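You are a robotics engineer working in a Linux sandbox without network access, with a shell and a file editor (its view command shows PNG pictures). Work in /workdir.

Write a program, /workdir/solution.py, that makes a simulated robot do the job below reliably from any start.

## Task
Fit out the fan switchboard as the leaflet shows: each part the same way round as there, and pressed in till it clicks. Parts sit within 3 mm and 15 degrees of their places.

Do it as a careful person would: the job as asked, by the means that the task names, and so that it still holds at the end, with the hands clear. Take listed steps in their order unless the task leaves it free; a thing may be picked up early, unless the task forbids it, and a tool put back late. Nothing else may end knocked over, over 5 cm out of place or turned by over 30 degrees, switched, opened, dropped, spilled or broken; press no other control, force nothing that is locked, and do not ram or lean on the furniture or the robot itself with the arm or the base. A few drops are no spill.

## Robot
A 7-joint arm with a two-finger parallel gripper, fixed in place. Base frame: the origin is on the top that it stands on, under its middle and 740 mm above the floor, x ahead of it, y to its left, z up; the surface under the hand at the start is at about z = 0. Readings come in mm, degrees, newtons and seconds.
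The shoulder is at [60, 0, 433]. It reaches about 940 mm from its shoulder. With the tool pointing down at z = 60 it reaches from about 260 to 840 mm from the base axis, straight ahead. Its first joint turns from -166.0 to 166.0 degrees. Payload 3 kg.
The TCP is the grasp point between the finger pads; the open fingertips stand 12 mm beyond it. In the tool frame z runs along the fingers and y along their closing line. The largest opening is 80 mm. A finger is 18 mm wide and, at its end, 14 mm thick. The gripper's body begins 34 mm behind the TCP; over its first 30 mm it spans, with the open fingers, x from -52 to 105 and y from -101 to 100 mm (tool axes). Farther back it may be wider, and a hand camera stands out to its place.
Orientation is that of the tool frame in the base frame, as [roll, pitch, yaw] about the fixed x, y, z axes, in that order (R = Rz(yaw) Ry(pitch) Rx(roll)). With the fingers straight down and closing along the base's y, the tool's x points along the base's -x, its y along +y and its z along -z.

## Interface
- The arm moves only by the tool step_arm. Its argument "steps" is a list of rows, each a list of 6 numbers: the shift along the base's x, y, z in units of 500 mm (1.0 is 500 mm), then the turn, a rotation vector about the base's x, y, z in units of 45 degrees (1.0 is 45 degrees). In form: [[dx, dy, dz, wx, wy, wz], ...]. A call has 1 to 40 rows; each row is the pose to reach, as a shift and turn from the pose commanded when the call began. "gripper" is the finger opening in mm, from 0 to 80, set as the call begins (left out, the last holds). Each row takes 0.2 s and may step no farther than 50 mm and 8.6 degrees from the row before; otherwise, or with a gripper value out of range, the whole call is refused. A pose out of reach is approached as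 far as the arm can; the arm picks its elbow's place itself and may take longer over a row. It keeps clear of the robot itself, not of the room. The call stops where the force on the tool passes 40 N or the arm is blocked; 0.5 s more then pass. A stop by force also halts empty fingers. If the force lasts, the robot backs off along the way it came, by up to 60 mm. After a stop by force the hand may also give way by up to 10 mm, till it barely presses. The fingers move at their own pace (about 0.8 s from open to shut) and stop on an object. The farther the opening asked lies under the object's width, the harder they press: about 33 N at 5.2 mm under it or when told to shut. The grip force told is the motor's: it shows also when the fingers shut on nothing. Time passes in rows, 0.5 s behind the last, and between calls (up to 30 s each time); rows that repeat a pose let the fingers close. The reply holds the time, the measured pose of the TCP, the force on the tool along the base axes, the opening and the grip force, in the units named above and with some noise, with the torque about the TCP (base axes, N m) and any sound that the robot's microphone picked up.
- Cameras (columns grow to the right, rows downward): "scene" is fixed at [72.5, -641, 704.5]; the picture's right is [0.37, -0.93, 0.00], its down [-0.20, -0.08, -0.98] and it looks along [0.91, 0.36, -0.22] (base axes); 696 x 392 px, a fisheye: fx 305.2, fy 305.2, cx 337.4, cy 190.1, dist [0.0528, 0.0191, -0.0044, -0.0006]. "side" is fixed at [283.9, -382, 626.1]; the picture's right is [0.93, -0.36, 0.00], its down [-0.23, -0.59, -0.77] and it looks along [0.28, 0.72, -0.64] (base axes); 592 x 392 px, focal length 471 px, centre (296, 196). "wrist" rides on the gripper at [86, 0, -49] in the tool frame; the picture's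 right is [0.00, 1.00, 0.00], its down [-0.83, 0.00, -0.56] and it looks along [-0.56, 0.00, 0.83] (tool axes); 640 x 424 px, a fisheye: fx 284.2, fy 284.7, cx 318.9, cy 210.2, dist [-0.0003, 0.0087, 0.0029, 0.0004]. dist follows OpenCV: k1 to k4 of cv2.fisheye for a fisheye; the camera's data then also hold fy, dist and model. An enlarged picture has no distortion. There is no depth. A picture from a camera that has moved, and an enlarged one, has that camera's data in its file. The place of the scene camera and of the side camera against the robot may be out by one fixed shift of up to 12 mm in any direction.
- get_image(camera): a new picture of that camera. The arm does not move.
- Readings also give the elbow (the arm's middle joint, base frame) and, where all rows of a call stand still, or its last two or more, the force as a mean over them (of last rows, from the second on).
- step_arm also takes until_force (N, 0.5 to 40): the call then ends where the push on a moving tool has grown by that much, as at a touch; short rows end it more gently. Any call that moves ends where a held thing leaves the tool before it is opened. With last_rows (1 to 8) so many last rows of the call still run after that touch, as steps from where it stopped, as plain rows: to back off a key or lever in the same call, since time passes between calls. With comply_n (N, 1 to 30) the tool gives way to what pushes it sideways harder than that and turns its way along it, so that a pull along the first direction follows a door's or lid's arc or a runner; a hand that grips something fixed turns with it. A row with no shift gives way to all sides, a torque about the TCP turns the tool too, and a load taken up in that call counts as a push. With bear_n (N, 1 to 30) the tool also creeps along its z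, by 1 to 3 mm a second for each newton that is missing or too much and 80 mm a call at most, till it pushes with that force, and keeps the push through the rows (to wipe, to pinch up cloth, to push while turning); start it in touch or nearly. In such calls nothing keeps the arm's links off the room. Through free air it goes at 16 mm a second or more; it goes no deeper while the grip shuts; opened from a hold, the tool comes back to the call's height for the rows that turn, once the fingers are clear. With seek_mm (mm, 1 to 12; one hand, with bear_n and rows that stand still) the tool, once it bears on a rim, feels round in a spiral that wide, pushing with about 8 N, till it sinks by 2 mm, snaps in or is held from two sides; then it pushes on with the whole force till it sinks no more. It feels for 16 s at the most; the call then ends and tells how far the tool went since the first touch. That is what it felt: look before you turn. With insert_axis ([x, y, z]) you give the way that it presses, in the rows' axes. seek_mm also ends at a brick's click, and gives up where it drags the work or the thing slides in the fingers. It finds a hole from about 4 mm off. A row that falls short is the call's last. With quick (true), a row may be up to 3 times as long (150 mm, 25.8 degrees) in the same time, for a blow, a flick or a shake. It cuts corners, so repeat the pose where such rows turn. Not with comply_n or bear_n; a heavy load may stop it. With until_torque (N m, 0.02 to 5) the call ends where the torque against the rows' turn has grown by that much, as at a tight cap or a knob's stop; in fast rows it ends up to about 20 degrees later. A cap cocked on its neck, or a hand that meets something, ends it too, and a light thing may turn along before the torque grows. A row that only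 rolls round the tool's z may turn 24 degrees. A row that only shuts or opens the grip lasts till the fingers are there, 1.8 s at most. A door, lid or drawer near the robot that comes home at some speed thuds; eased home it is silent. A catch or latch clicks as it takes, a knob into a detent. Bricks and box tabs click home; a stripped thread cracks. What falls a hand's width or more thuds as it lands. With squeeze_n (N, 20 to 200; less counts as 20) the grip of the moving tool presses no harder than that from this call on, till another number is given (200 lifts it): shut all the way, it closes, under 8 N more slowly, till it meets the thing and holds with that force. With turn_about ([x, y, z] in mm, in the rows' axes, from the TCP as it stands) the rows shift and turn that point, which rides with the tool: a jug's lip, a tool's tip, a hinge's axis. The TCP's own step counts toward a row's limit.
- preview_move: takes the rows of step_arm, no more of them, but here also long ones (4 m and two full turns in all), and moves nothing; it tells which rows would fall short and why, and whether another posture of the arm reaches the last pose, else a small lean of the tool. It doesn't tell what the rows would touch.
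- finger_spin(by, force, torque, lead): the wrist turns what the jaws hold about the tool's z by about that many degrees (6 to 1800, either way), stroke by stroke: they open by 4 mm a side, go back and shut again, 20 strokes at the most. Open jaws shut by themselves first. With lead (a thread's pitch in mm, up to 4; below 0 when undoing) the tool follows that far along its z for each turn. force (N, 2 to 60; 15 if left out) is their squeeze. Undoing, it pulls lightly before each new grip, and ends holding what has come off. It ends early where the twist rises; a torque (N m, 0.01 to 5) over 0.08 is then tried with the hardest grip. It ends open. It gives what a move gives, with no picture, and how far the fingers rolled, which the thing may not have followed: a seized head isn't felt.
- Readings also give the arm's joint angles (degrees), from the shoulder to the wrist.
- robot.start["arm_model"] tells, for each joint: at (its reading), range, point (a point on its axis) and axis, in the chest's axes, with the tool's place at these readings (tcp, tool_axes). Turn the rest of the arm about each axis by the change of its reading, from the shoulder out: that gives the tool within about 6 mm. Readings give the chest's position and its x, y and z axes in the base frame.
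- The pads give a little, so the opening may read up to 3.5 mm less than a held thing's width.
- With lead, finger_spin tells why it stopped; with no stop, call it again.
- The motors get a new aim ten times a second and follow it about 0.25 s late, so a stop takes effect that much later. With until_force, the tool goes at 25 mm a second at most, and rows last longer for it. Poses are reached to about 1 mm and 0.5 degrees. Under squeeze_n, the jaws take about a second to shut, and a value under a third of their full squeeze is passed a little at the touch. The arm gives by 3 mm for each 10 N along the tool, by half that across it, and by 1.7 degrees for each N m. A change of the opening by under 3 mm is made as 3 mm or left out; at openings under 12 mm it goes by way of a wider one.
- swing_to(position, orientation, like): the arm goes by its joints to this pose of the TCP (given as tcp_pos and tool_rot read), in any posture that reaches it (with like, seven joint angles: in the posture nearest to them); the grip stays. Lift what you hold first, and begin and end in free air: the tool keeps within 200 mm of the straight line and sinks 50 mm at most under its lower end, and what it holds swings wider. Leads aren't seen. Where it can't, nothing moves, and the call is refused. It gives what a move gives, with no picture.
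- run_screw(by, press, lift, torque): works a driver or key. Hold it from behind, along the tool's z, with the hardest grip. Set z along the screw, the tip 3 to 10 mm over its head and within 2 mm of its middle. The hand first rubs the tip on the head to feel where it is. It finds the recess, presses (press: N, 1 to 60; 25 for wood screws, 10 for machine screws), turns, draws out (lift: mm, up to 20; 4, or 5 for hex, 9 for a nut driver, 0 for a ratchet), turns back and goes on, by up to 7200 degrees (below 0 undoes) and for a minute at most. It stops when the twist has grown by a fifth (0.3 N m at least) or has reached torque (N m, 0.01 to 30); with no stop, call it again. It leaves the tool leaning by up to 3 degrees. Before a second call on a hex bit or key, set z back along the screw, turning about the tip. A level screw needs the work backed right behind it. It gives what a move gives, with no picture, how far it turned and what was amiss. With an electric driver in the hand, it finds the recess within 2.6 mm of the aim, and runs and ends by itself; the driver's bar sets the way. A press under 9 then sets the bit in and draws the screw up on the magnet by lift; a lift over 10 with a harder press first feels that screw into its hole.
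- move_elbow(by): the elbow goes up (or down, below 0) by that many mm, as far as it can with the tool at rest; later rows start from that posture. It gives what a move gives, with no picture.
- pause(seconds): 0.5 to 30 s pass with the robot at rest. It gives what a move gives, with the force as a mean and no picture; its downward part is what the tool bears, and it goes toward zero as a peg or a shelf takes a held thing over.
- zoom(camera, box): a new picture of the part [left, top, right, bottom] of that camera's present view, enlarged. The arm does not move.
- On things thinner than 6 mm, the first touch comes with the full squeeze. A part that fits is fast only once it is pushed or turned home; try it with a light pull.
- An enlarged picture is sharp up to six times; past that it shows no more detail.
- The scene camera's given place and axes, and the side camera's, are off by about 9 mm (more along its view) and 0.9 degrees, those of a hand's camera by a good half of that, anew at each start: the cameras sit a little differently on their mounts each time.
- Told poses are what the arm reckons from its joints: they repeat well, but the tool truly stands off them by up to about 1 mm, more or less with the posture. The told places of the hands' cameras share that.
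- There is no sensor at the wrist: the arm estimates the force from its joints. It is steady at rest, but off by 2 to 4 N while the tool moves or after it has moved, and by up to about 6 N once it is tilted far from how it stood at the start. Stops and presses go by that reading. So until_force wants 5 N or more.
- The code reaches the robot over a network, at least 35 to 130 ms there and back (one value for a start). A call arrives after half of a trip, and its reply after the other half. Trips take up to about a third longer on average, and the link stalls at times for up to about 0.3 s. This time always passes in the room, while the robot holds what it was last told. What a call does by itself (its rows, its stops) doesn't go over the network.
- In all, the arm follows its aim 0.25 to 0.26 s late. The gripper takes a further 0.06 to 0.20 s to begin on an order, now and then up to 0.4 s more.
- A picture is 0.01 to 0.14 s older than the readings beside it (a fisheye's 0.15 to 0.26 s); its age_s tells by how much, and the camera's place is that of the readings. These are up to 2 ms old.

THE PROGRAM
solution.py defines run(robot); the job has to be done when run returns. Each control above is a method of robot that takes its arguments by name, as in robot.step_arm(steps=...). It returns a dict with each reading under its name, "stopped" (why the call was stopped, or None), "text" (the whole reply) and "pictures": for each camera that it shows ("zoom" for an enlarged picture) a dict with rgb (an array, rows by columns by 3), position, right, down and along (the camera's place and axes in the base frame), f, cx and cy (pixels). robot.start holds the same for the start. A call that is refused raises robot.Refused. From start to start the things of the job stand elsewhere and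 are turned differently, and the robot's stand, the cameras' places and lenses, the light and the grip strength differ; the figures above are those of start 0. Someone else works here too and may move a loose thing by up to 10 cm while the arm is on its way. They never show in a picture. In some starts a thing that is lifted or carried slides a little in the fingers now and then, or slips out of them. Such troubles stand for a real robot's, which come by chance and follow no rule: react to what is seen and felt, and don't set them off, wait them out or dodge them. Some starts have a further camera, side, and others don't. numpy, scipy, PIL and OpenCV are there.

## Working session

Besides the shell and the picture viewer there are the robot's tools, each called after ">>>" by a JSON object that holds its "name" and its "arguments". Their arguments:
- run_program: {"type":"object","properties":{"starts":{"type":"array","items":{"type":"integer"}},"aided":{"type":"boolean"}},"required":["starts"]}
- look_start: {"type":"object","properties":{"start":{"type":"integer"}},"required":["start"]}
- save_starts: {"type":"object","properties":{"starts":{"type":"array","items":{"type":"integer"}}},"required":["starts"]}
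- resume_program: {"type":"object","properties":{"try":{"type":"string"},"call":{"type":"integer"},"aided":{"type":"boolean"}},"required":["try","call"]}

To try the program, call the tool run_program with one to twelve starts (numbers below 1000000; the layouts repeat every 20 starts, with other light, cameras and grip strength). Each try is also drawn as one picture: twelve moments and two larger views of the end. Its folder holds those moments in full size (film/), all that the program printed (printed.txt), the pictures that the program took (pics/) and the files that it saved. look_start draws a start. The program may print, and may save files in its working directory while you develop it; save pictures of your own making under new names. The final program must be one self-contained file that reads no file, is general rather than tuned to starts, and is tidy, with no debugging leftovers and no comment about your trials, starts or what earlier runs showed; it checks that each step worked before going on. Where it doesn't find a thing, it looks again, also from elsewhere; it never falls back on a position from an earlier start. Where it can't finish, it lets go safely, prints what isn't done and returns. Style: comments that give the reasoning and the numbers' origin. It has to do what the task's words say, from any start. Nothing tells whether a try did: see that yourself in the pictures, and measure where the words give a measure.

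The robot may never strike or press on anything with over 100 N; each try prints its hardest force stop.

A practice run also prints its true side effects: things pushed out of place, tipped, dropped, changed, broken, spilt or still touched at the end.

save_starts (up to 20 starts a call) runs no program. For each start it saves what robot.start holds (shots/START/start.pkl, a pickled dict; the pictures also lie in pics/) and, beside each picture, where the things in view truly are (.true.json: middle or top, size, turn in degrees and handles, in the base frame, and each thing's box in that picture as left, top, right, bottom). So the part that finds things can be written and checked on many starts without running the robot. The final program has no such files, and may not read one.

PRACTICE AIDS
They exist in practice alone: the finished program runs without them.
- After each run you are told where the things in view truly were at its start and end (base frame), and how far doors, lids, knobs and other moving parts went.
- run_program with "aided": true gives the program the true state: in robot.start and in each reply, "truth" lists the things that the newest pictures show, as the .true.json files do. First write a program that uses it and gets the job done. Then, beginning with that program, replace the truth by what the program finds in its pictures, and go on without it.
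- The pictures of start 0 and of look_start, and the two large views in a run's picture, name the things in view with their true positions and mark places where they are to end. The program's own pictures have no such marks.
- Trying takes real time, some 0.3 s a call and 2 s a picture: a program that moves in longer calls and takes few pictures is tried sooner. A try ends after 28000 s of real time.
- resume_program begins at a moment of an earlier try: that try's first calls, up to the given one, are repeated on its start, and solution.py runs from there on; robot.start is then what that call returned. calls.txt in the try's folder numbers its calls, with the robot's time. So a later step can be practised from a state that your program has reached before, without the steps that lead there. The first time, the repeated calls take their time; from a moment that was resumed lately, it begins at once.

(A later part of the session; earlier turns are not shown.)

```bash
cd /workdir && cat src/s5_bench.py
```

```text
# ---------------------------------------------------------------- the bench

def skin(solids, spacing):
    """Points that cover the solids' surfaces, corners included."""
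    points = []
    for face in (face for solid in solids for face in solid.faces):
        for a, b in zip(face[1:], face[2:]):
            count = int(2 * max(norm(a - face[0]), norm(b - face[0])) / spacing) + 1
            shares = np.array([(i, j) for i in range(count + 1) for j in range(count + 1 - i)]) / count
            points.append(face[0] + shares @ np.array([a - face[0], b - face[0]]))
    points = np.vstack(points)
    thinned = np.unique(np.floor(points / spacing), axis=0, return_index=True)[1]
    return np.vstack([points[thinned]] + [solid.corners for solid in solids])


FINGER_SKIN = skin(hand_solids(0)[1:2], 6)
BODY_SKIN = np.vstack([skin(HAND_BODY[:3], 10), skin(HAND_BODY[3:], 25)])
LINK_SKIN = 65 * unit([p for p in itertools.product((-1, 0, 1), (-1, 0, 1), (-1, 0)) if any(p)])
# The elbow's housing stands out by 120 mm, and the robot may put it 50 mm aside of where it is expected.
ELBOW_SKIN = 170 * heading(np.arange(0, 360, 30))

HOVER = 45  # height over a hold from which the camera checks the part
WALL_HEIGHT = 2000
MAP_CELL, MAP_COUNT = 2, 1100
MAP_GRID = level_grid(np.zeros(3), MAP_COUNT, MAP_CELL).astype(np.float32)


def cells(points):
    index = (points[..., :2] / MAP_CELL + MAP_COUNT // 2 + 0.5).astype(int).clip(0, MAP_COUNT - 1)
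    return index[..., 1], index[..., 0]


def stamp(relief, points):
    """Raise the relief under the points' hull to their top."""
    rows, columns = cells(points)
    window = relief[rows.min():rows.max() + 1, columns.min():columns.max() + 1]
    hull = cv2.convexHull(np.c_[columns - columns.min(), rows - rows.min()].astype(np.int32))
    np.maximum(window, cv2.fillConvexPoly(np.zeros_like(window), hull, float(points[:, 2].max())), out=window)


def widened(relief, margin):
    size = 2 * round(margin / MAP_CELL) + 1
    return cv2.dilate(relief, cv2.getStructuringElement(cv2.MORPH_ELLIPSE, (size, size)))


def headroom(relief, points):
    return (points[..., 2] - relief[cells(points)]).min(-1)


def hand_room(relief, tools, openings):
    """The least height of the hand over the relief at each pose, less a margin of 3 for its body."""
    finger = FINGER_SKIN + np.reshape(openings, (-1, 1, 1)) / 2 * Y
    fingers = np.concatenate([finger, finger * (1, -1, 1)], 1)
    return np.minimum(headroom(relief, apply(tools, fingers)), headroom(relief, apply(tools, BODY_SKIN)) - 3)


def link_room(relief, links):
    points = (links[:, :, None] + LINK_SKIN).reshape(len(links), -1, 3)
    return np.minimum(headroom(relief, points), headroom(relief, links[:, -1:] + ELBOW_SKIN)) - 10


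class Space:
    """Where the hand and the arm fit among the things on the bench, but for the piece that is handled."""

    def __init__(self, bench, without=None):
        self.bench, relief = bench, bench.relief(without)
        # Things stand within 2 mm of where they were seen, and a moving arm strays by up to 10.
        self.near, self.wide = widened(relief, 2), widened(relief, 11)

    def rate(self, tools, openings):
        """The cost of working at each pose: its strain and more where it is tight; inf where it cannot be done."""
        openings, cost = np.broadcast_to(openings, len(tools)), np.full(len(tools), np.inf)
        fits = hand_room(self.near, tools, openings) > 1
        if fits.any():
            tools, openings = tools[fits], openings[fits]
            _, strain, links = postures(tools)
            # The hand comes from above and leaves that way.
            strain = np.maximum(strain, postures(raised(tools, HOVER))[1])
            strain += (hand_room(self.wide, tools, openings) < 1) + 1.5 * (link_room(self.wide, links) < 0)
            for T in self.bench.mishaps:
                strain += 2 * ((norm(tools[:, :3, 3] - T[:3, 3]) < 20) & (norm(turn_of(tools @ inverse(T))) < 14))
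            cost[fits] = np.where(link_room(self.near, links) > 0, strain, np.inf)
        return cost

    def route_cost(self, tools, opening, load):
        """A route keeps a wide margin all along, but where it leads out of or into a tight place."""
        _, strain, links = postures(tools)

        def free(relief, clearance):
            room = np.minimum(hand_room(relief, tools, opening), link_room(relief, links) + clearance)
            if load is not None:
                room = np.minimum(room, headroom(relief, apply(tools, load)))
            return (room > clearance) & np.isfinite(strain)

        roomy = free(self.wide, 12)
        if roomy.all():
            return strain.max()
        fits, inner = free(self.near, 1), np.flatnonzero(roomy)
        if not fits[fits.argmax():].all() or (len(inner) and not roomy[inner[0]:inner[-1]].all()):
            return np.inf
        return strain[fits].max() + 6 * (~roomy).sum() + 20 * (~fits).sum()

    def routes(self, start, goal, opening, load=None):
        """The two best free ways from start to a point above the goal: straight up, then across.

        `load` holds points of a carried part in the tool's frame. As any careful person would,
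        the arm carries it low, and where it would do no harm if it fell.
        """
        a, b = polar(start), polar(goal)
        arc = np.radians(max(a[1], b[1]))  # mm for each degree of bearing
        length, turn = norm((b - a)[:3] * (arc, 1, 1)), abs(b - a)[[0, 3, 4, 5]].sum()
        options = []
        for aside, outward in itertools.product([0] if load is None else [0, 90, -90, 180, -180], [0, 90, -90, 180]):
            bulge = np.hypot(aside, outward)
            shares = np.linspace(0, 1, int(max((length + bulge) / 30, turn / 8)) + 2)[:, None]
            way = a + (b - a) * shares + np.sin(np.pi * shares) * (aside / arc, outward, 0, 0, 0, 0)
            risk = 0 if load is None else self.bench.drop_risk(SHOULDER + heading(way[:, 0]) * way[:, 1:2])
            options += [(risk + bulge / 200 + lift / 60, min(a[2], b[2]) + lift, way)
                        for lift in (0, 15, 30, 45, 60, 80, 120, 170, 230, 300)]
        found = [(90, None)] * 2
        for cost, height, way in sorted(options, key=lambda option: option[0]):
            if cost < found[1][0]:
                tools = np.array([from_polar((*row[:2], max(row[2], height), *row[3:])) for row in way])
                found = sorted([*found, (cost + self.route_cost(tools, opening, load), tools)], key=lambda way: way[0])
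        return [tools for _, tools in found[:2] if tools is not None]


class Piece:
    """One part, and where it was last seen or put."""

    def __init__(self, kind, T):
        self.kind, self.pose = kind, T
        self.shifts = 0  # how often it was moved only to get a better hold of it
        self.setbacks = 0

    @property
    def corners(self):
        return apply(self.pose, self.kind.corners)

    @property
    def middle(self):
        return apply(self.pose, self.kind.middle)

    @property
    def upright(self):
        return self.pose[2, 2] > 0.97

    @property
    def perched(self):
        """Whether it rests on anything but the table alone."""
        return norm(apply(self.kind.settled(self.pose), self.kind.corners) - self.corners).max() > 4

    def covers(self, other):
        """Whether the other's middle lies in this piece or within 5 of it; the thinnest part would keep 8 away."""
        local = np.append(apply(inverse(self.pose), other.middle), 1)
        return any((solid.planes @ local).max() - solid.fillet < 5 for solid in self.kind.solids)


class Bench:
    """What is known of the table and of the things on it."""

    def __init__(self):
        self.board = self.leaflet = None
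        self.loose, self.fitted = [], {}
        self.mishaps = []  # tool poses that could not be reached, or at which something went wrong
        self.bare = np.zeros((MAP_COUNT, MAP_COUNT), bool)
        self.clutter = np.zeros(self.bare.shape, np.float32)
        # Till the leaflet is found, anything may be as tall as that.
        self.fixed = np.full(self.bare.shape, LEAFLET_HEIGHT, np.float32)

    def furnish(self, board, leaflet):
        self.board, self.leaflet = board, leaflet
        x, y, _ = np.moveaxis((MAP_GRID - leaflet[:3, 3]) @ leaflet[:3, :3], -1, 0)
        # The margins cover the error of the leaflet's measured pose.
        wedge = ((y + 6) * LEAFLET_SLOPE).clip(0, LEAFLET_HEIGHT + 5) * (abs(x) < LEAFLET_WIDTH / 2 + 12)
        # Beyond the job's share of the bench stand the walls, behind and to the left,
        # and to the right another job with a leaflet of its own.
        x, y, _ = np.moveaxis((MAP_GRID - board[:3, 3]) @ board[:3, :3], -1, 0)
        walls = WALL_HEIGHT * ((y > 390) | (x < -590))
        neighbour = np.maximum(120 * (x > 560), (LEAFLET_SLOPE * (y - 160)).clip(0, LEAFLET_HEIGHT) * (x > 470))
        self.fixed = np.maximum.reduce([wedge, walls, neighbour]).astype(np.float32)
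        for solid, T in self.furniture():
            if solid is not LEAFLET:
                stamp(self.fixed, apply(T, solid.corners))

    def furniture(self):
        return ([(solid, self.board) for solid in (BOX, *CLEATS)] + [(LEAFLET, self.leaflet)]
                + [(solid, np.eye(4)) for solid in STAND])

    def pieces(self, without=None):
        return [piece for piece in (*self.loose, *self.fitted.values()) if piece is not without]

    def add(self, piece):
        """Two things cannot share a place: the newer look counts, unless it took a larger part's shadow for a knob."""
        rivals = [other for other in self.loose if piece.covers(other) or other.covers(piece)]
        if all(other.kind.radius < piece.kind.radius + 8 for other in rivals):
            self.loose = [other for other in self.loose if other not in rivals] + [piece]

    def forget(self, piece):
        self.loose = [other for other in self.loose if other is not piece]

    def wanted(self):
        return Counter(kind for step, (kind, _, _) in enumerate(STEPS) if step not in self.fitted)

    def lost(self):
        return self.wanted() - Counter(piece.kind for piece in self.loose)

    def doubtful(self):
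        """The pieces of a kind that is listed too often: one was mistaken, or has been moved and listed twice."""
        surplus = Counter(piece.kind for piece in self.loose) - self.wanted()
        return [piece for piece in self.loose if piece.kind in surplus]

    def blockers(self, near, without=None):
        """The other parts that may hide something near this spot, each solid with its pose."""
        return [(solid, piece.pose) for piece in self.pieces(without) if norm(piece.middle - near) < 130
                for solid in piece.kind.solids]

    def relief(self, without=None):
        """A map of heights."""
        relief = np.maximum(self.fixed, self.clutter)
        for piece in self.pieces(without):
            for solid in piece.kind.solids:
                stamp(relief, apply(piece.pose, solid.corners))
        return relief

    def drop_risk(self, way):
        """The cost of carrying a part over these points: 1 for each 100 mm over the furniture, and more
        near the wide holes, through which a narrow part would fall into the hollow board for good."""
        risk = 1.0 * (self.fixed[cells(way)] > 0)
        for step, (kind, place, _) in enumerate(STEPS):
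            if kind in (REGULATOR, SOCKET) and step not in self.fitted:
                risk += 6 * (1 - norm((way - apply(self.board, np.array(place)))[:, :2]) / 80).clip(0)
        return norm(np.diff(way, axis=0)) @ risk[1:] / 100

    def fallen(self, view, kind, spot, reach, without=None):
        """The pose of a part of this kind that lies or leans near the spot; None if there is none."""
        scenery = [(piece.kind.solids + piece.kind.marks, piece.pose) for piece in self.pieces(without)
                   if norm(piece.middle - spot) < reach + 80]
        T = locate_fallen(view, kind, spot, reach, self.furniture() + self.blockers(spot, without), scenery)
        # What seems to float in the air is one of the leaflet's drawings, seen beyond the board.
        if T is None or headroom(widened(self.relief(without), 8), apply(T, kind.corners)) > 18:
            return None
        # One picture tells depth poorly, but nothing lies under the table.
        sight = view.eye - apply(T, kind.middle)
        T = pose(sight / sight[2] * max(0, -apply(T, kind.corners)[:, 2].min())) @ T
        return T if Piece(kind, T).perched else kind.settled(T)

    def seek_lost(self, view, spot, reach):
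        """A lost part that lies or leans near the spot; None if there is none."""
        for kind in self.lost():
            T = self.fallen(view, kind, spot, reach)
            if T is not None:
                return Piece(kind, T)
        return None

    def scan(self, view, spot, thorough):
        """Bring the loose parts, the bare table and the clutter round the spot up to date.

        A thorough scan also seeks lost parts on the board, and leaning on other things.
        """
        furniture, doubtful = self.furniture(), self.doubtful()
        for piece in self.loose:
            blockers = furniture + self.blockers(piece.middle, piece)
            if view.sees(piece.corners, blockers).mean() > 0.9 and piece.middle[2] < BOARD_TOP:
                gone, _ = Patch(view, piece.middle, 1.25, blockers).backdrop_shares(piece.kind.solids, piece.pose)
                if gone > 0.5 or (piece in doubtful and norm(piece.middle - spot) < 100):
                    self.forget(piece)

        grid = level_grid(spot * (1, 1, 0) + 8 * Z, 240, MAP_CELL)
        known = [(solid, piece.pose) for piece in self.pieces() for solid in piece.kind.solids[:2]]
        seen = view.sees(grid, furniture + known, 4)
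        shades = view.shades(grid)
        table = seen & (misfit(shades, 'table') < 0.5)
        odd = ndimage.binary_opening(seen & ~table, np.ones((4, 4)))
        x, y, _ = np.moveaxis(apply(inverse(self.board), grid), -1, 0)
        todo = odd & (x > -560) & (x < 480) & (y > -365) & (y < 360)
        puzzles = [(apply(self.board, (BOARD_TOP + 18) * Z), 120)] if norm(spot - self.board[:3, 3]) < 220 else []
        while todo.any():
            thickness = ndimage.distance_transform_edt(np.pad(todo, 1))[1:-1, 1:-1] * MAP_CELL
            if thickness.max() < 6:
                break
            seed = grid[np.unravel_index(thickness.argmax(), thickness.shape)] * (1, 1, 0)
            found = locate(view, self.wanted(), seed, 22, furniture + self.blockers(seed))
            if found:
                piece = Piece(*found)
                if thorough and piece.kind not in self.lost():
                    # All of that kind are accounted for, so this is likelier a lost part that looks like it.
                    piece = self.seek_lost(view, piece.middle, 15) or piece
                self.add(piece)
                todo &= view.sees(grid, [(solid, piece.pose) for solid in piece.kind.solids[:2]], 5)
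            else:
                puzzles.append((seed + 20 * Z, 25))
            todo &= norm((grid - seed)[..., :2]) > (6 if found else thickness.max() + 12)
        for middle, reach in puzzles if thorough else ():
            piece = self.seek_lost(view, middle, reach)
            if piece:
                self.loose.append(piece)

        # What is not recognised counts as tall as the tallest part, but for the red scrap tray of 24 mm.
        red = ndimage.binary_dilation(misfit(shades, 'red', True) < 0.5, iterations=6)
        self.bare[cells(grid[table])], self.clutter[cells(grid[table])] = True, 0
        self.bare[cells(grid[odd])], self.clutter[cells(grid[odd])] = False, np.where(red, 25, 46)[odd]
        # What the pictures showed of a known part is no clutter, and the table goes on under it.
        for piece in self.loose:
            around = level_grid(piece.middle, 60, MAP_CELL)
            around = around[norm(around - piece.middle) < piece.kind.radius + 22]
            self.bare[cells(around)], self.clutter[cells(around)] = True, 0

    def free_spots(self, piece, avoid=None, count=10):
        """Places on the table to put the piece down for a while, with a cost for each: roomy, near, easy to reach."""
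        free = ndimage.binary_closing(self.bare[::4, ::4], iterations=2)
        free &= widened(self.relief(piece), 4)[::4, ::4] == 0
        room, points = ndimage.distance_transform_edt(free) * 4 * MAP_CELL, MAP_GRID[::4, ::4].astype(float)
        from_walls = ndimage.distance_transform_edt(self.fixed[::4, ::4] < WALL_HEIGHT) * 4 * MAP_CELL
        reach = norm((points - SHOULDER)[..., :2])
        cost = (((110 - room).clip(0) / 40) ** 2 + ((260 - from_walls).clip(0) / 80) ** 2
                + ((abs(reach - 510) - 60).clip(0) / 90) ** 2
                + norm(points - piece.middle) / 400 + norm(points - self.board[:3, 3]) / 600)
        cost[room < piece.kind.radius + 25] = np.inf
        if avoid is not None:
            cost[norm(points - avoid) < 170] = np.inf
        spots = []
        while len(spots) < count and np.isfinite(cost.min()):
            best = np.unravel_index(cost.argmin(), cost.shape)
            spots.append((points[best], cost[best]))
            cost[norm(points - points[best]) < 60] = np.inf
        return spots
```

```bash
cd /workdir && cat src/s6_plan.py
```

```text
# ---------------------------------------------------------------- planning a hold

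PLAY, TIGHT_PLAY = 14, 8  # how much wider than the part the fingers open
TIP_CLEARANCE = 3         # of the fingertips over the table
FINGER_CORNERS = hand_solids(0)[0].corners * (1, 0, 1)


class Hold:
    """A way to take a piece: the tool's pose, the width between the pads, and how awkward it is."""

    def __init__(self, piece, tool, width, cost):
        self.tool, self.width, self.cost = tool, width, cost
        self.opening = min(width + PLAY, FULL_OPENING)
        self.held = inverse(tool) @ piece.pose  # the part in the tool's frame
        # Taken across its corners, a part swivels till a flat side lies on each pad.
        self.swivelled = np.ptp(piece.corners @ heading(bearing(tool[:3, 1]) + np.arange(-45, 46, 3)).T, axis=0).min()


class Move:
    """Taking a piece with a hold and bringing it to `goal`: its seat, or a spot on the table."""

    def __init__(self, purpose, hold, goal, cost):
        self.purpose, self.hold, self.goal, self.cost = purpose, hold, goal, cost


def hold_on(piece, corners, closing, tilt, next_floor=None):
    """Close along this level direction, leaning by `tilt` about it, on the outermost of these points of the part.

    The hand is drawn back till its fingertips clear the lowest of them, and also `next_floor`: the
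    plane (downward normal, height), in the part's frame, on which the part is to be put.
    """
    line = heading(closing)
    along = corners @ line
    middle = (corners[along > along.max() - 1.5].mean(0) + corners[along < along.min() + 1.5].mean(0)) / 2
    middle += line * ((along.max() + along.min()) / 2 - middle @ line)
    tool = pose(middle, (closing - 90) * Z) @ STRAIGHT_DOWN @ pose(turn=tilt * Y) @ pose(-PAD_MIDDLE * Z)
    floors = [(Z, corners[:, 2].min())]
    if next_floor:
        up = piece.pose[:3, :3] @ -next_floor[0]
        floors.append((up, up @ piece.pose[:3, 3] + next_floor[1]))
    for up, level in floors:
        tool = pose(up * max(0, level + TIP_CLEARANCE - (apply(tool, FINGER_CORNERS) @ up).min())) @ tool
    return tool, np.ptp(along)


class Planner:
    """Chooses the next move for one piece among the things as they stand now."""

    def __init__(self, bench, piece, avoid=None):
        self.bench, self.piece = bench, piece
        self.rate = Space(bench, piece).rate
        self.spots = bench.free_spots(piece, avoid)

    def holds(self, piece, closings, tilts, next_floor=None, points=None):
        """The feasible holds, the best first. `closings` pairs each closing direction with a cost."""
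        points = piece.corners if points is None else points
        holds = [Hold(piece, *hold_on(piece, points, closing, tilt, next_floor), cost + (tilt / 60) ** 2)
                 for closing, cost in closings for tilt in tilts]
        holds = [hold for hold in holds if hold.width + TIGHT_PLAY < FULL_OPENING]
        if not holds:
            return []
        tools = np.array([hold.tool for hold in holds])
        roomy = self.rate(tools, [hold.opening for hold in holds])
        narrow = self.rate(tools, [hold.width + TIGHT_PLAY for hold in holds]) + 1.5
        for hold, with_play, without in zip(holds, roomy, narrow):
            if without < with_play:
                hold.opening = hold.width + TIGHT_PLAY
            hold.cost += min(with_play, without)
        return sorted((hold for hold in holds if np.isfinite(hold.cost)), key=lambda hold: hold.cost)

    def best_goals(self, purpose, hold, goals, costs):
        """Moves that bring the hold to each goal that the hand can get at, the best first."""
        tools = np.reshape(goals, (-1, 4, 4)) @ inverse(hold.held)
        costs = hold.cost + costs + self.rate(tools, hold.width + TIGHT_PLAY + 2) if goals else []
        return [Move(purpose, hold, goals[k], costs[k]) for k in np.argsort(costs) if np.isfinite(costs[k])]

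    def table_goals(self, down, step=30):
        goals = [(self.piece.kind.resting(down, spot, bearing(spot - SHOULDER) + yaw), cost)
                 for spot, cost in self.spots for yaw in range(0, 360, step)]
        return [goal for goal, _ in goals], np.array([cost for _, cost in goals])

    def fittings(self, piece, seat):
        """From above onto an upright part, and straight down into the seat."""
        if not piece.upright:
            return []
        kind, ahead = piece.kind, bearing(piece.pose[:3, 1])
        closings = ([(ahead + turn, 0) for turn in range(0, 360, 30)] if kind.round else
                    [(ahead, 0), (ahead + 180, 0), (ahead + 90, 2), (ahead - 90, 2)])
        goals = [seat @ pose(turn=turn * Z) for turn in ([0] if kind.marks else kind.turns[::10 if kind.round else 1])]
        # The camera sees the seat best, and the wrist is easiest, with little roll.
        return [move for hold in self.holds(piece, closings, [0], (-Z, kind.grip - TIP_CLEARANCE))
                for move in self.best_goals('fit', hold, goals, np.array(
                    [abs(polar(goal @ inverse(hold.held))[5]) / 300 for goal in goals]))[:1]]

    def turning_holds(self, piece):
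        """Holds that can tip the part a quarter turn toward upright, each with the way it then rests.

        The hand leans one way to take the part and the other way to put it down. It can lean about
        50 degrees with the camera on top and 35 with the camera below, just enough for that.
        """
        kind, axes = piece.kind, piece.pose[:3, :3]
        if piece.upright or piece.perched:
            return []
        down = -axes[2]
        # Let go with a lean, the part drops into its new position by itself: on its foot it
        # topples back only past 20 degrees, and on a side or an end only past 35.
        if down[2] < 0.5:
            rests, leans = [-Z], (0, 4, 8)
        elif kind.round:
            rests, leans = [heading(way) for way in (0, 90, 180, 270)], (0, 4, 8)
        else:
            rests, leans = [rest * (s, s, 1) for rest in kind.downs[1:3] for s in (1, -1)], (0, 7, 14, 21)
        found = []
        for rest in rests:
            hinge = bearing(axes @ np.cross(down, rest))
            tilts = [tilt for tilt in np.arange(-55, 56, 2.5) if abs(tilt) > norm(tipping(down, rest)) - 65]
            for hold in self.holds(piece, [(hinge, 0), (hinge + 180, 0)], tilts, (rest, -(kind.corners @ rest).max())):
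                options = []
                for lean in leans:
                    released = pose(turn=lean * unit(tipping(rest, down)))[:3, :3] @ rest
                    tool = kind.resting(released, np.zeros(3), 0) @ inverse(hold.held)
                    spare = min(apply(T, BODY_SKIN)[:, 2].min() for T in (tool, hold.tool))
                    if spare > 4.5 and apply(tool, FINGER_CORNERS)[:, 2].min() > 1:
                        tilt = norm(tipping(tool[:3, 2], -Z))
                        cost = 1.3 * lean / leans[-1] + (12 - spare).clip(0) / 5 + (tilt / 60) ** 2
                        options.append((cost, lean, released))
                if options:
                    cost, _, released = min(options)
                    hold.cost += cost
                    found.append((hold, released))
        return sorted(found, key=lambda entry: entry[0].cost)

    def turnings(self):
        return [move for hold, down in self.turning_holds(self.piece)[:8]
                for move in self.best_goals('turn', hold, *self.table_goals(down))[:6]]

    def shifting_holds(self):
        """Any hold will do, even a slanting one across the part's corners where the arm barely reaches."""
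        piece = self.piece
        level = [(bearing(axis), cost) for axis, cost in zip(piece.pose[:3, :3].T, (0.3, 0, 1.2)) if abs(axis[2]) < 0.3]
        square = [(way + half, cost) for way, cost in level for half in HALF_TURNS]
        if piece.kind.round and abs(piece.pose[2, 2]) > 0.9:
            square = [(way, 0) for way in range(0, 360, 20)]
        slanting = [(way + off, cost + 1.5 + abs(off) / 15) for way, cost in square[:4]
                    for off in (-45, -30, -20, -10, 10, 20, 30)]
        holds = self.holds(piece, square, range(-50, 51, 5))
        if not holds or holds[0].cost > 2.5:
            holds = sorted(holds + self.holds(piece, slanting, range(-45, 46, 3)), key=lambda hold: hold.cost)
        return holds

    def lifting_holds(self):
        """Holds on as much of a perched part as the fingers can get at, best where its sides face the pads."""
        piece, holds = self.piece, []
        ways = np.arange(0, 360, 7.5)
        local = abs(heading(ways) @ piece.pose[:3, :3])
        facing = np.maximum(norm(local[:, :2]), local[:, 2]) if piece.kind.round else (local * (1, 1, 0.97)).max(1)
        costs = np.degrees(np.arccos(facing.clip(0, 1))) / 12
        points = apply(piece.pose, skin(piece.kind.solids, 3))
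        bottom, top = points[:, 2].min(), points[:, 2].max()
        for level in np.arange(bottom, top - 7, 3):
            closings = [(way, cost + 25 / (top - level)) for way, cost in zip(ways, costs) if cost < costs.min() + 2]
            holds += self.holds(piece, closings, (-20, 0, 20), points=points[points[:, 2] >= level])
        for hold in holds:
            hold.swivelled = min(hold.width, np.ptp(piece.kind.solids[0].corners, axis=0).min())
        return sorted(holds, key=lambda hold: hold.cost)

    def shifts(self, seat=None):
        """Carry the part, lying as it does, to a spot where the next move is easy."""
        piece = self.piece
        holds = self.lifting_holds() if piece.perched else self.shifting_holds()
        goals, costs = self.table_goals(-piece.pose[2, :3])
        moves = sorted((move for hold in holds[:4] for move in self.best_goals('shift', hold, goals, costs)[:10]),
                       key=lambda move: move.cost)
        if seat is None:
            return moves
        outlook = {}
        for move in moves:
            if id(move.goal) not in outlook:
                there = Piece(piece.kind, piece.kind.settled(move.goal))
                following = self.fittings(there, seat) + [hold for hold, _ in self.turning_holds(there)]
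                outlook[id(move.goal)] = min([option.cost for option in following] + [6])
            move.cost += 1.5 + 2 * piece.shifts + outlook[id(move.goal)]
        return moves

    def moves(self, seat):
        """All moves that bring the piece nearer to its seat, the best first."""
        moves = self.fittings(self.piece, seat) + self.turnings()
        if min([move.cost for move in moves] + [np.inf]) > (2.5 if self.piece.upright else 5):
            moves += self.shifts(seat)
        return sorted(moves, key=lambda move: move.cost)
```

```bash
cd /workdir && cat src/s7_job.py
```

```text
# ---------------------------------------------------------------- the job

# Pictures of these spots, in the board's frame, cover the job's share of the bench.
SEARCH_SPOTS = np.array([(110, -170, 0), (330, -130, 0), (330, 120, 0), (110, 130, 0),
                         (-110, 130, 0), (-340, 130, 0), (-340, -140, 0), (-110, -170, 0)])
PUSH = 30          # the most that the arm can bear down with; a push fit needs up to 25
MOVE_LIMIT = 8     # a part needs five moves at worst: two shifts, two quarter turns and the fitting
SETBACK_LIMIT = 8  # in one step, before it is given up


class Job:
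    def __init__(self, robot):
        self.arm, self.bench = Arm(robot), Bench()
        self.load = None  # the piece in the fingers, and its hold

    # ------------------------------------------------------------ getting about

    def travel(self, goal, then=(), **options):
        """Go to the goal by a free route, if the robot can also go on from there through `then`."""
        arm, bench = self.arm, self.bench
        piece, hold = self.load or (None, None)
        points = apply(hold.held, piece.kind.corners) if piece else None
        opening = max(arm.opening, options.get('gripper', 0))
        space = Space(bench, piece)
        # The pose counts as a mishap till it is reached, so that the next plan prefers another one.
        bench.mishaps.append([goal, *then][-1])
        for attempt in range(2):
            ways = space.routes(arm.tool, goal, opening, points)
            if len(ways) > attempt and arm.follow(ways[attempt], goal, then, **options):
                bench.mishaps.pop()
                return True
        return False

    def face(self, spot, distance, side=None):
        """Aim the camera at a spot from this distance; if a side is given, looking about that way.

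        With the fingers straight down the camera looks 34 degrees off the vertical, clear of the lamps' glare.
        """
        relief = Space(self.bench).wide
        sides = np.arange(0, 360, 15)
        tools = np.array([pose(turn=way * Z) @ STRAIGHT_DOWN for way in sides])
        aim = apply(self.arm.camera, distance * Z)
        tools[:, :3, 3] = spot - tools[:, :3, :3] @ aim
        sight = apply(tools, aim + np.linspace(0.25, 1, 20)[:, None] * (self.arm.camera[:3, 3] - aim))
        _, cost, links = postures(tools)
        cost += 5 * (headroom(relief, sight) < 0)
        cost[(hand_room(relief, tools, FULL_OPENING) < 20) | (link_room(relief, links) < 0)] = np.inf
        if side is None:
            cost += [abs(polar(tool)[5] - polar(self.arm.tool)[5]) / 200 + abs(polar(tool)[5]) / 200 for tool in tools]
        else:
            cost += (wrap(sides - side) / 30) ** 2
        return any(self.travel(tools[k], gripper=FULL_OPENING) for k in np.argsort(cost)[:4] if np.isfinite(cost[k]))

    # ------------------------------------------------------------ finding things

    def find_board(self):
        """Look round from well above everything till the board is in view."""
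        arm = self.arm
        start = polar(arm.tool)[0]
        for roll, around in itertools.product((0, 60, -60), (start, 0, 45, -45, 90, -90, 135, -135)):
            if not self.travel(from_polar((around, 420, 380, 0, 0, roll)), gripper=FULL_OPENING):
                continue
            for guess in board_guesses(arm.look()):
                view = arm.look(apply(guess, BOARD_TOP * Z), 180)
                board, support = fit_board(view, guess)
                if support > 0.75:
                    return view, pose((*board[:2, 3], 0), bearing(board[:3, 0]) * Z)
        raise Setback('the board is nowhere to be seen')

    def survey(self):
        """Find the board and the leaflet, calibrate the camera and look the whole bench over."""
        arm, bench = self.arm, self.bench
        view, board = self.find_board()
        views, top = [view], apply(board, BOARD_TOP * Z)
        facing, leaflet = bearing(board[:3, 1]), None
        for side in (facing, facing + 40, facing - 40):
            if self.face(apply(board, 100 * Y), 500, side):
                views.append(arm.look(top, 170))
                board, arm.mount = calibrate(views, board, arm.mount)
                leaflet = find_leaflet(arm.look(), board)
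                if leaflet is not None:
                    break
        if leaflet is None:
            raise Setback('the leaflet is nowhere to be seen')
        bench.furnish(board, leaflet)
        for side in (facing - 90, facing, facing + 90):
            if self.face(top, 230, side):
                views.append(arm.look(top, 150))
                board, arm.mount = calibrate(views, board, arm.mount)
        bench.furnish(board, leaflet)
        for spot in apply(board, SEARCH_SPOTS):
            self.scan(spot, thorough=False)

    def scan(self, spot, side=None, thorough=True):
        spot = spot * (1, 1, 0)
        if self.face(spot, 380, side):
            self.bench.scan(self.arm.look(spot, 170), spot, thorough)

    def search(self, kind, near):
        """Scan from `near` outward, and from other sides, till no part of this kind is lost."""
        bench = self.bench
        spots = [near, bench.board[:3, 3], *apply(bench.board, SEARCH_SPOTS)]
        views = [(norm((spot - near)[:2]) / 120 + rank, spot, turn)
                 for spot in spots for rank, turn in enumerate((None, 70, -70, 180))]
        # Likeliest of all, it has been taken for a part of another kind.
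        views += [(0.5, piece.middle, None) for piece in bench.doubtful()]
        for _, spot, turn in sorted(views, key=lambda view: view[0]):
            if kind in bench.lost():
                self.scan(spot, turn and bearing(spot - SHOULDER) + turn)

    def confirm(self, piece):
        """Look at the piece from close by and note what it is and how it lies. Tells whether its marks were read."""
        bench, expected = self.bench, piece.pose
        view = self.arm.look(piece.middle, 60)
        blockers = bench.furniture() + bench.blockers(piece.middle, piece)
        T, support = settle(view, piece.kind, expected, blockers)
        found = None if piece.perched else locate(
            view, bench.wanted(), piece.middle * (1, 1, 0), 25, blockers, None if piece.setbacks else piece.kind)
        if not found and support < 0.85:
            fallen = bench.fallen(view, piece.kind, piece.middle, 25, piece)
            found = None if fallen is None else (piece.kind, fallen)
        # Its edges alone must do where it sticks in its seat, or where glare washes out its colours.
        if not found and support < 0.75:
            bench.forget(piece)
            raise Setback(f'the {piece.kind.name} is not where it was')
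        kind, T = found or (piece.kind, T)
        if kind is not piece.kind:
            piece.kind, piece.pose = kind, T
            raise Setback(f'the part in view is the {kind.name}')
        piece.pose = kind.twin(T, expected)
        if kind.round:
            piece.pose = read_ends(view, kind, piece.pose)
        marked = read_marks(view, kind, piece.pose)
        if marked is not None:
            piece.pose = marked
        return marked is not None

    # ------------------------------------------------------------ handling

    def approach(self, piece, plan):
        """Hover over the piece for the best move that `plan` offers, till a look confirms that move."""
        seen = read = False
        for _ in range(6):
            moves = plan()
            if not moves:
                break
            near = [move for move in moves if move.cost < moves[0].cost + 1 and self.hovers(move.hold)]
            if near and seen:
                if near[0].purpose == 'fit' and not read:
                    self.bench.mishaps.append(near[0].hold.tool)
                    raise Setback(f'the marks on the {piece.kind.name} cannot be read')
                return [move for move in moves if move.hold is near[0].hold]
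            holds = list(dict.fromkeys(move.hold for move in moves))[:3]
            seen = any(self.travel(raised(hold.tool, HOVER), [hold.tool], gripper=hold.opening) for hold in holds)
            if seen:
                # If this look fails, the next one is to come from another side.
                self.bench.mishaps.append(raised(self.arm.tool, -HOVER))
                read = self.confirm(piece)
                self.bench.mishaps.pop()
        return []

    def hovers(self, hold):
        shift, turn = difference(self.arm.tool, raised(hold.tool, HOVER))
        return norm(shift) < 15 and norm(turn) < 16

    def take(self, piece, hold):
        arm = self.arm
        self.bench.mishaps.append(hold.tool)
        arm.move([raised(hold.tool, HOVER)], gripper=hold.opening)
        if arm.feel(hold.tool) > 3:
            raise Setback('the fingers met something on the way down')
        arm.wait(gripper=0)
        # The fingers centre the part between them; along the pads it sits as the hand happened to stop.
        miss = inverse(arm.tool) @ hold.tool
        hold.held = pose(miss[:3, 3] * (1, 0, 1), turn_of(miss) * Y) @ hold.held
        hold.width = np.clip(arm.opening + 1, hold.swivelled, hold.width)
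        self.load = piece, hold
        if not self.gripping():
            self.release(hold.opening)
            raise Setback(f'the fingers did not close on the {piece.kind.name} as planned')
        arm.move([raised(arm.tool, 20)], step=10)
        self.check_grip()
        self.bench.mishaps.pop()

    def gripping(self):
        """The pads give, so the opening reads up to 3.5 under the part's width."""
        return self.load is not None and -7 < self.arm.opening - self.load[1].width < 2.5

    def check_grip(self):
        if not self.gripping():
            raise Slip(f'the {self.load[0].kind.name} is not in the fingers as planned')

    def carry(self, goals, height):
        """Bring the load to this height over the first of the goals that can be reached; gives that goal."""
        _, hold = self.load
        for goal in goals[:6]:
            tool = goal @ inverse(hold.held)
            if self.travel(raised(tool, height), [tool]):
                self.check_grip()
                return goal
        raise Setback('there is no way to carry the part on')

    def release(self, opening):
        arm = self.arm
        arm.wait(3, gripper=min(opening, FULL_OPENING))
        self.load = None
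        arm.move([raised(arm.tool, HOVER)], step=15)

    def put_down(self, goals):
        piece, hold = self.load
        goal = self.carry(goals, 35)
        left = self.arm.feel(raised(goal @ inverse(hold.held), 0.5))
        self.check_grip()
        # The part may have slid down between the pads, or righted itself there if it was perched.
        if left > (20 if piece.perched else 12):
            raise Setback('something is in the way on the table')
        # Once let go, it settles on the nearest of its flat sides.
        piece.pose = piece.kind.settled(goal)
        self.release(hold.width + TIGHT_PLAY + 2)

    def line_up(self, goal):
        """From one picture of the held part and the board: the tool's pose that would have the part home.

        Errors of the camera and the arm shift both alike, so they drop out.
        """
        arm, bench = self.arm, self.bench
        piece, hold = self.load
        kind = piece.kind
        view = arm.look(apply(arm.tool @ hold.held, kind.middle), 75)
        # Between the pads it can slide along them and turn about the closing line, but little else.
        # One picture tells depth poorly, so the hold as taken counts unless the edges speak against it.
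        fits = [fit_edges(view, kind.solids, arm.tool @ hold.held, spread, arm.tool @ pose(PAD_MIDDLE * Z))
                for spread in ((1, 1, 2.5, 0.7, 2, 0.7), (4, 1, 8, 1, 15, 1))]
        T, support = fits[0] if fits[0][1] > fits[1][1] - 0.08 else fits[1]
        if support < 0.55:
            raise Setback(f'the {kind.name} is not seen in the fingers')
        marked = read_marks(view, kind, T)
        hold.held = inverse(arm.tool) @ (T if marked is None else marked)
        home = self.seat_in(view, goal, [(solid, T) for solid in kind.solids]) @ inverse(hold.held)
        if norm(difference(arm.tool, home)[1]) > 15:
            raise Setback(f'the {kind.name} has turned in the fingers')
        return home

    def seat_in(self, view, seat, blockers):
        """Where this view has the seat, going by the board's rim, its empty holes and the parts already fitted."""
        bench = self.bench
        solids = BOARD_LINES + [solid.shifted(STEPS[step][1]) for step, piece in bench.fitted.items()
                                for solid in piece.kind.solids[0 if piece.kind.round else 1:]]
        # The board has a millimetre or two of play between its cleats.
        board, support = fit_edges(view, solids, bench.board, (3, 3, 1.5, 0.2, 0.2, 1),
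                                   frame(seat[:3, 3], bench.board[:3, :3]), blockers)
        return board @ inverse(bench.board) @ seat if support > 0.5 else seat

    def press_in(self, home):
        """Push the part down till it clicks. Tells whether it went in; if not, it is still held over the rim."""
        arm = self.arm
        piece, hold = self.load
        arm.clicked = False
        arm.feel(home)
        self.check_grip()
        if not arm.clicked:
            # A small spiral finds the hole if the part has landed on its rim.
            arm.wait(10, bear_n=PUSH, seek_mm=3)
            arm.ease()
        for regrip in (False, True):
            height = arm.tool[2, 3] - home[2, 3]
            if arm.clicked or height > piece.kind.depth - 2.5:
                break
            if regrip:
                # The fingers may hold it askew, or have slid down onto the seat: take it anew, higher up.
                arm.wait(3, gripper=hold.width + TIGHT_PLAY)
                arm.move([raised(home, max(height, 0) + 3)])
                arm.wait(gripper=0)
            if not arm.clicked:
                arm.wait(10, bear_n=PUSH)
                arm.ease()
        return arm.clicked or arm.tool[2, 3] - home[2, 3] < 1

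    def fit(self, goals, step):
        arm, bench = self.arm, self.bench
        piece, hold = self.load
        kind = piece.kind
        for _ in range(3):
            # 25 over its seat's rim the part clears everything that is already fitted.
            goal = self.carry(goals, kind.depth + 25)
            home = self.line_up(goal)
            arm.move([raised(home, kind.depth + 5)], step=10)
            if self.press_in(home):
                break
            arm.move([raised(home, kind.depth + 25)], step=10)
        else:
            raise Setback(f'the {kind.name} does not go in')
        piece.pose = goal
        self.release(hold.width + TIGHT_PLAY + 1)
        self.verify(piece, goal)
        bench.forget(piece)
        bench.fitted[step] = piece

    def verify(self, piece, goal):
        """See that the part, now let go, sits down on its seat and the right way round."""
        arm, bench, kind = self.arm, self.bench, piece.kind
        view = arm.look(piece.middle, 75)
        seat = self.seat_in(view, goal, [(solid, goal) for solid in kind.solids])
        blockers = [(BOX, seat @ inverse(goal) @ bench.board)] + bench.blockers(piece.middle, piece)
        T, support = fit_edges(view, kind.solids, seat, (0.5, 0.5, 8, 1, 1, 1), seat, blockers)
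        if support < 0.6:
            if not arm.clicked:
                bench.forget(piece)
                raise Setback(f'the {kind.name} is not seen in its seat')
            T = seat
        marked = read_marks(view, kind, T)
        T = T if marked is None else marked
        shift, turn = difference(seat, T)
        # The task allows 3 mm and 15 degrees; a part that has not clicked stands about 2 mm proud.
        if norm(shift) > (2.7 if arm.clicked else 1.4) or norm(turn) > 12:
            piece.pose = goal @ inverse(seat) @ T
            raise Setback(f'the {kind.name} does not sit right')

    def advance(self, piece, step):
        """Make one move for the piece: stand it up, shift it or fit it, or else clear a neighbour away."""
        bench = self.bench
        seat = bench.board @ pose(STEPS[step][1])
        moves = self.approach(piece, lambda: Planner(bench, piece).moves(seat))
        if not moves:
            piece, moves = self.approach_neighbour(piece)
        self.take(piece, moves[0].hold)
        goals = [move.goal for move in moves]
        if moves[0].purpose == 'fit':
            self.fit(goals, step)
        else:
            self.put_down(goals)
            piece.shifts += moves[0].purpose == 'shift'

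    def approach_neighbour(self, piece):
        """The nearest loose part within the hand's span of this one that can be shifted, and the moves for that."""
        bench = self.bench
        for other in sorted(bench.loose, key=lambda other: norm(other.middle - piece.middle))[1:]:
            if norm(other.middle - piece.middle) < 140:
                moves = self.approach(other, lambda: Planner(bench, other, piece.middle).shifts())
                if moves:
                    return other, moves
        raise Setback(f'the {piece.kind.name} cannot be got at')

    def recover(self):
        """After a setback: put down what is still held, free the fingers and rise."""
        arm, bench = self.arm, self.bench
        arm.wait(4)
        arm.ease()
        if self.load:
            piece, hold = self.load
            if arm.opening > 6:
                try:
                    arm.move([raised(arm.tool, 25)], step=10)
                    planner = Planner(bench, piece)
                    moves = planner.best_goals('shift', hold, *planner.table_goals(-piece.pose[2, :3]))
                    return self.put_down([move.goal for move in moves[:5]] + [piece.pose])
                except Setback:
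                    arm.feel(raised(arm.tool, -arm.tool[2, 3]))
                    arm.wait(3, gripper=min(arm.opening + PLAY, FULL_OPENING))
            bench.forget(piece)
            self.load = None
        arm.step(between(arm.tool, raised(arm.tool, HOVER), 15))

    def next_piece(self, kind):
        """One that has fallen on the board must go first; else the least troublesome and the furthest along."""
        return min((piece for piece in self.bench.loose if piece.kind is kind), default=None, key=lambda piece: (
            not piece.perched, piece.setbacks, not piece.upright, piece.shifts == 0, norm(piece.middle - SHOULDER)))

    def complete(self, step):
        """Work on one step till its part is fitted, looking again after each setback."""
        kind, near, piece, setbacks = STEPS[step][0], self.bench.board[:3, 3], None, 0
        while setbacks < SETBACK_LIMIT:
            try:
                if setbacks:
                    self.recover()
                    self.scan(near)
                self.search(kind, near)
                for _ in range(MOVE_LIMIT):
                    piece = self.next_piece(kind)
                    if piece is None:
                        print(f'Step {step + 1}: no {kind.name} is to be seen.')
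                        return
                    self.advance(piece, step)
                    piece.setbacks = 0
                    if step in self.bench.fitted:
                        return
                raise Setback(f'the {kind.name} gets no nearer to its seat')
            except Setback as trouble:
                print(f'Step {step + 1}: {trouble}.')
                near = self.arm.tool[:3, 3]
                # Slips come by chance, so they are less of a reason to give up.
                setbacks += 0.25 if isinstance(trouble, Slip) else 1
                if piece:
                    piece.setbacks += 1
        self.retire()

    def assemble(self):
        """The leaflet's steps in their order, then once more those that were given up while the bench was fuller."""
        for step, (_, _, base) in 2 * list(enumerate(STEPS)):
            if step not in self.bench.fitted and (base is None or base in self.bench.fitted):
                self.complete(step)

    def retire(self):
        """Let go of whatever is still held and take the hand well clear."""
        with contextlib.suppress(Setback):
            if self.load:
                self.recover()
            self.travel(from_polar((polar(self.arm.tool)[0], 420, 330, 0, 0, 0)), gripper=FULL_OPENING)


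def run(robot):
    job = Job(robot)
    try:
        for _ in range(3):
            try:
                job.survey()
            except Setback as trouble:
                print(f'Survey: {trouble}.')
            else:
                job.assemble()
                break
    finally:
        job.retire()
        left = [kind.name for step, (kind, _, _) in enumerate(STEPS) if step not in job.bench.fitted]
        print(f'Not fitted: {", ".join(left)}.' if left else 'All parts are fitted.')
```

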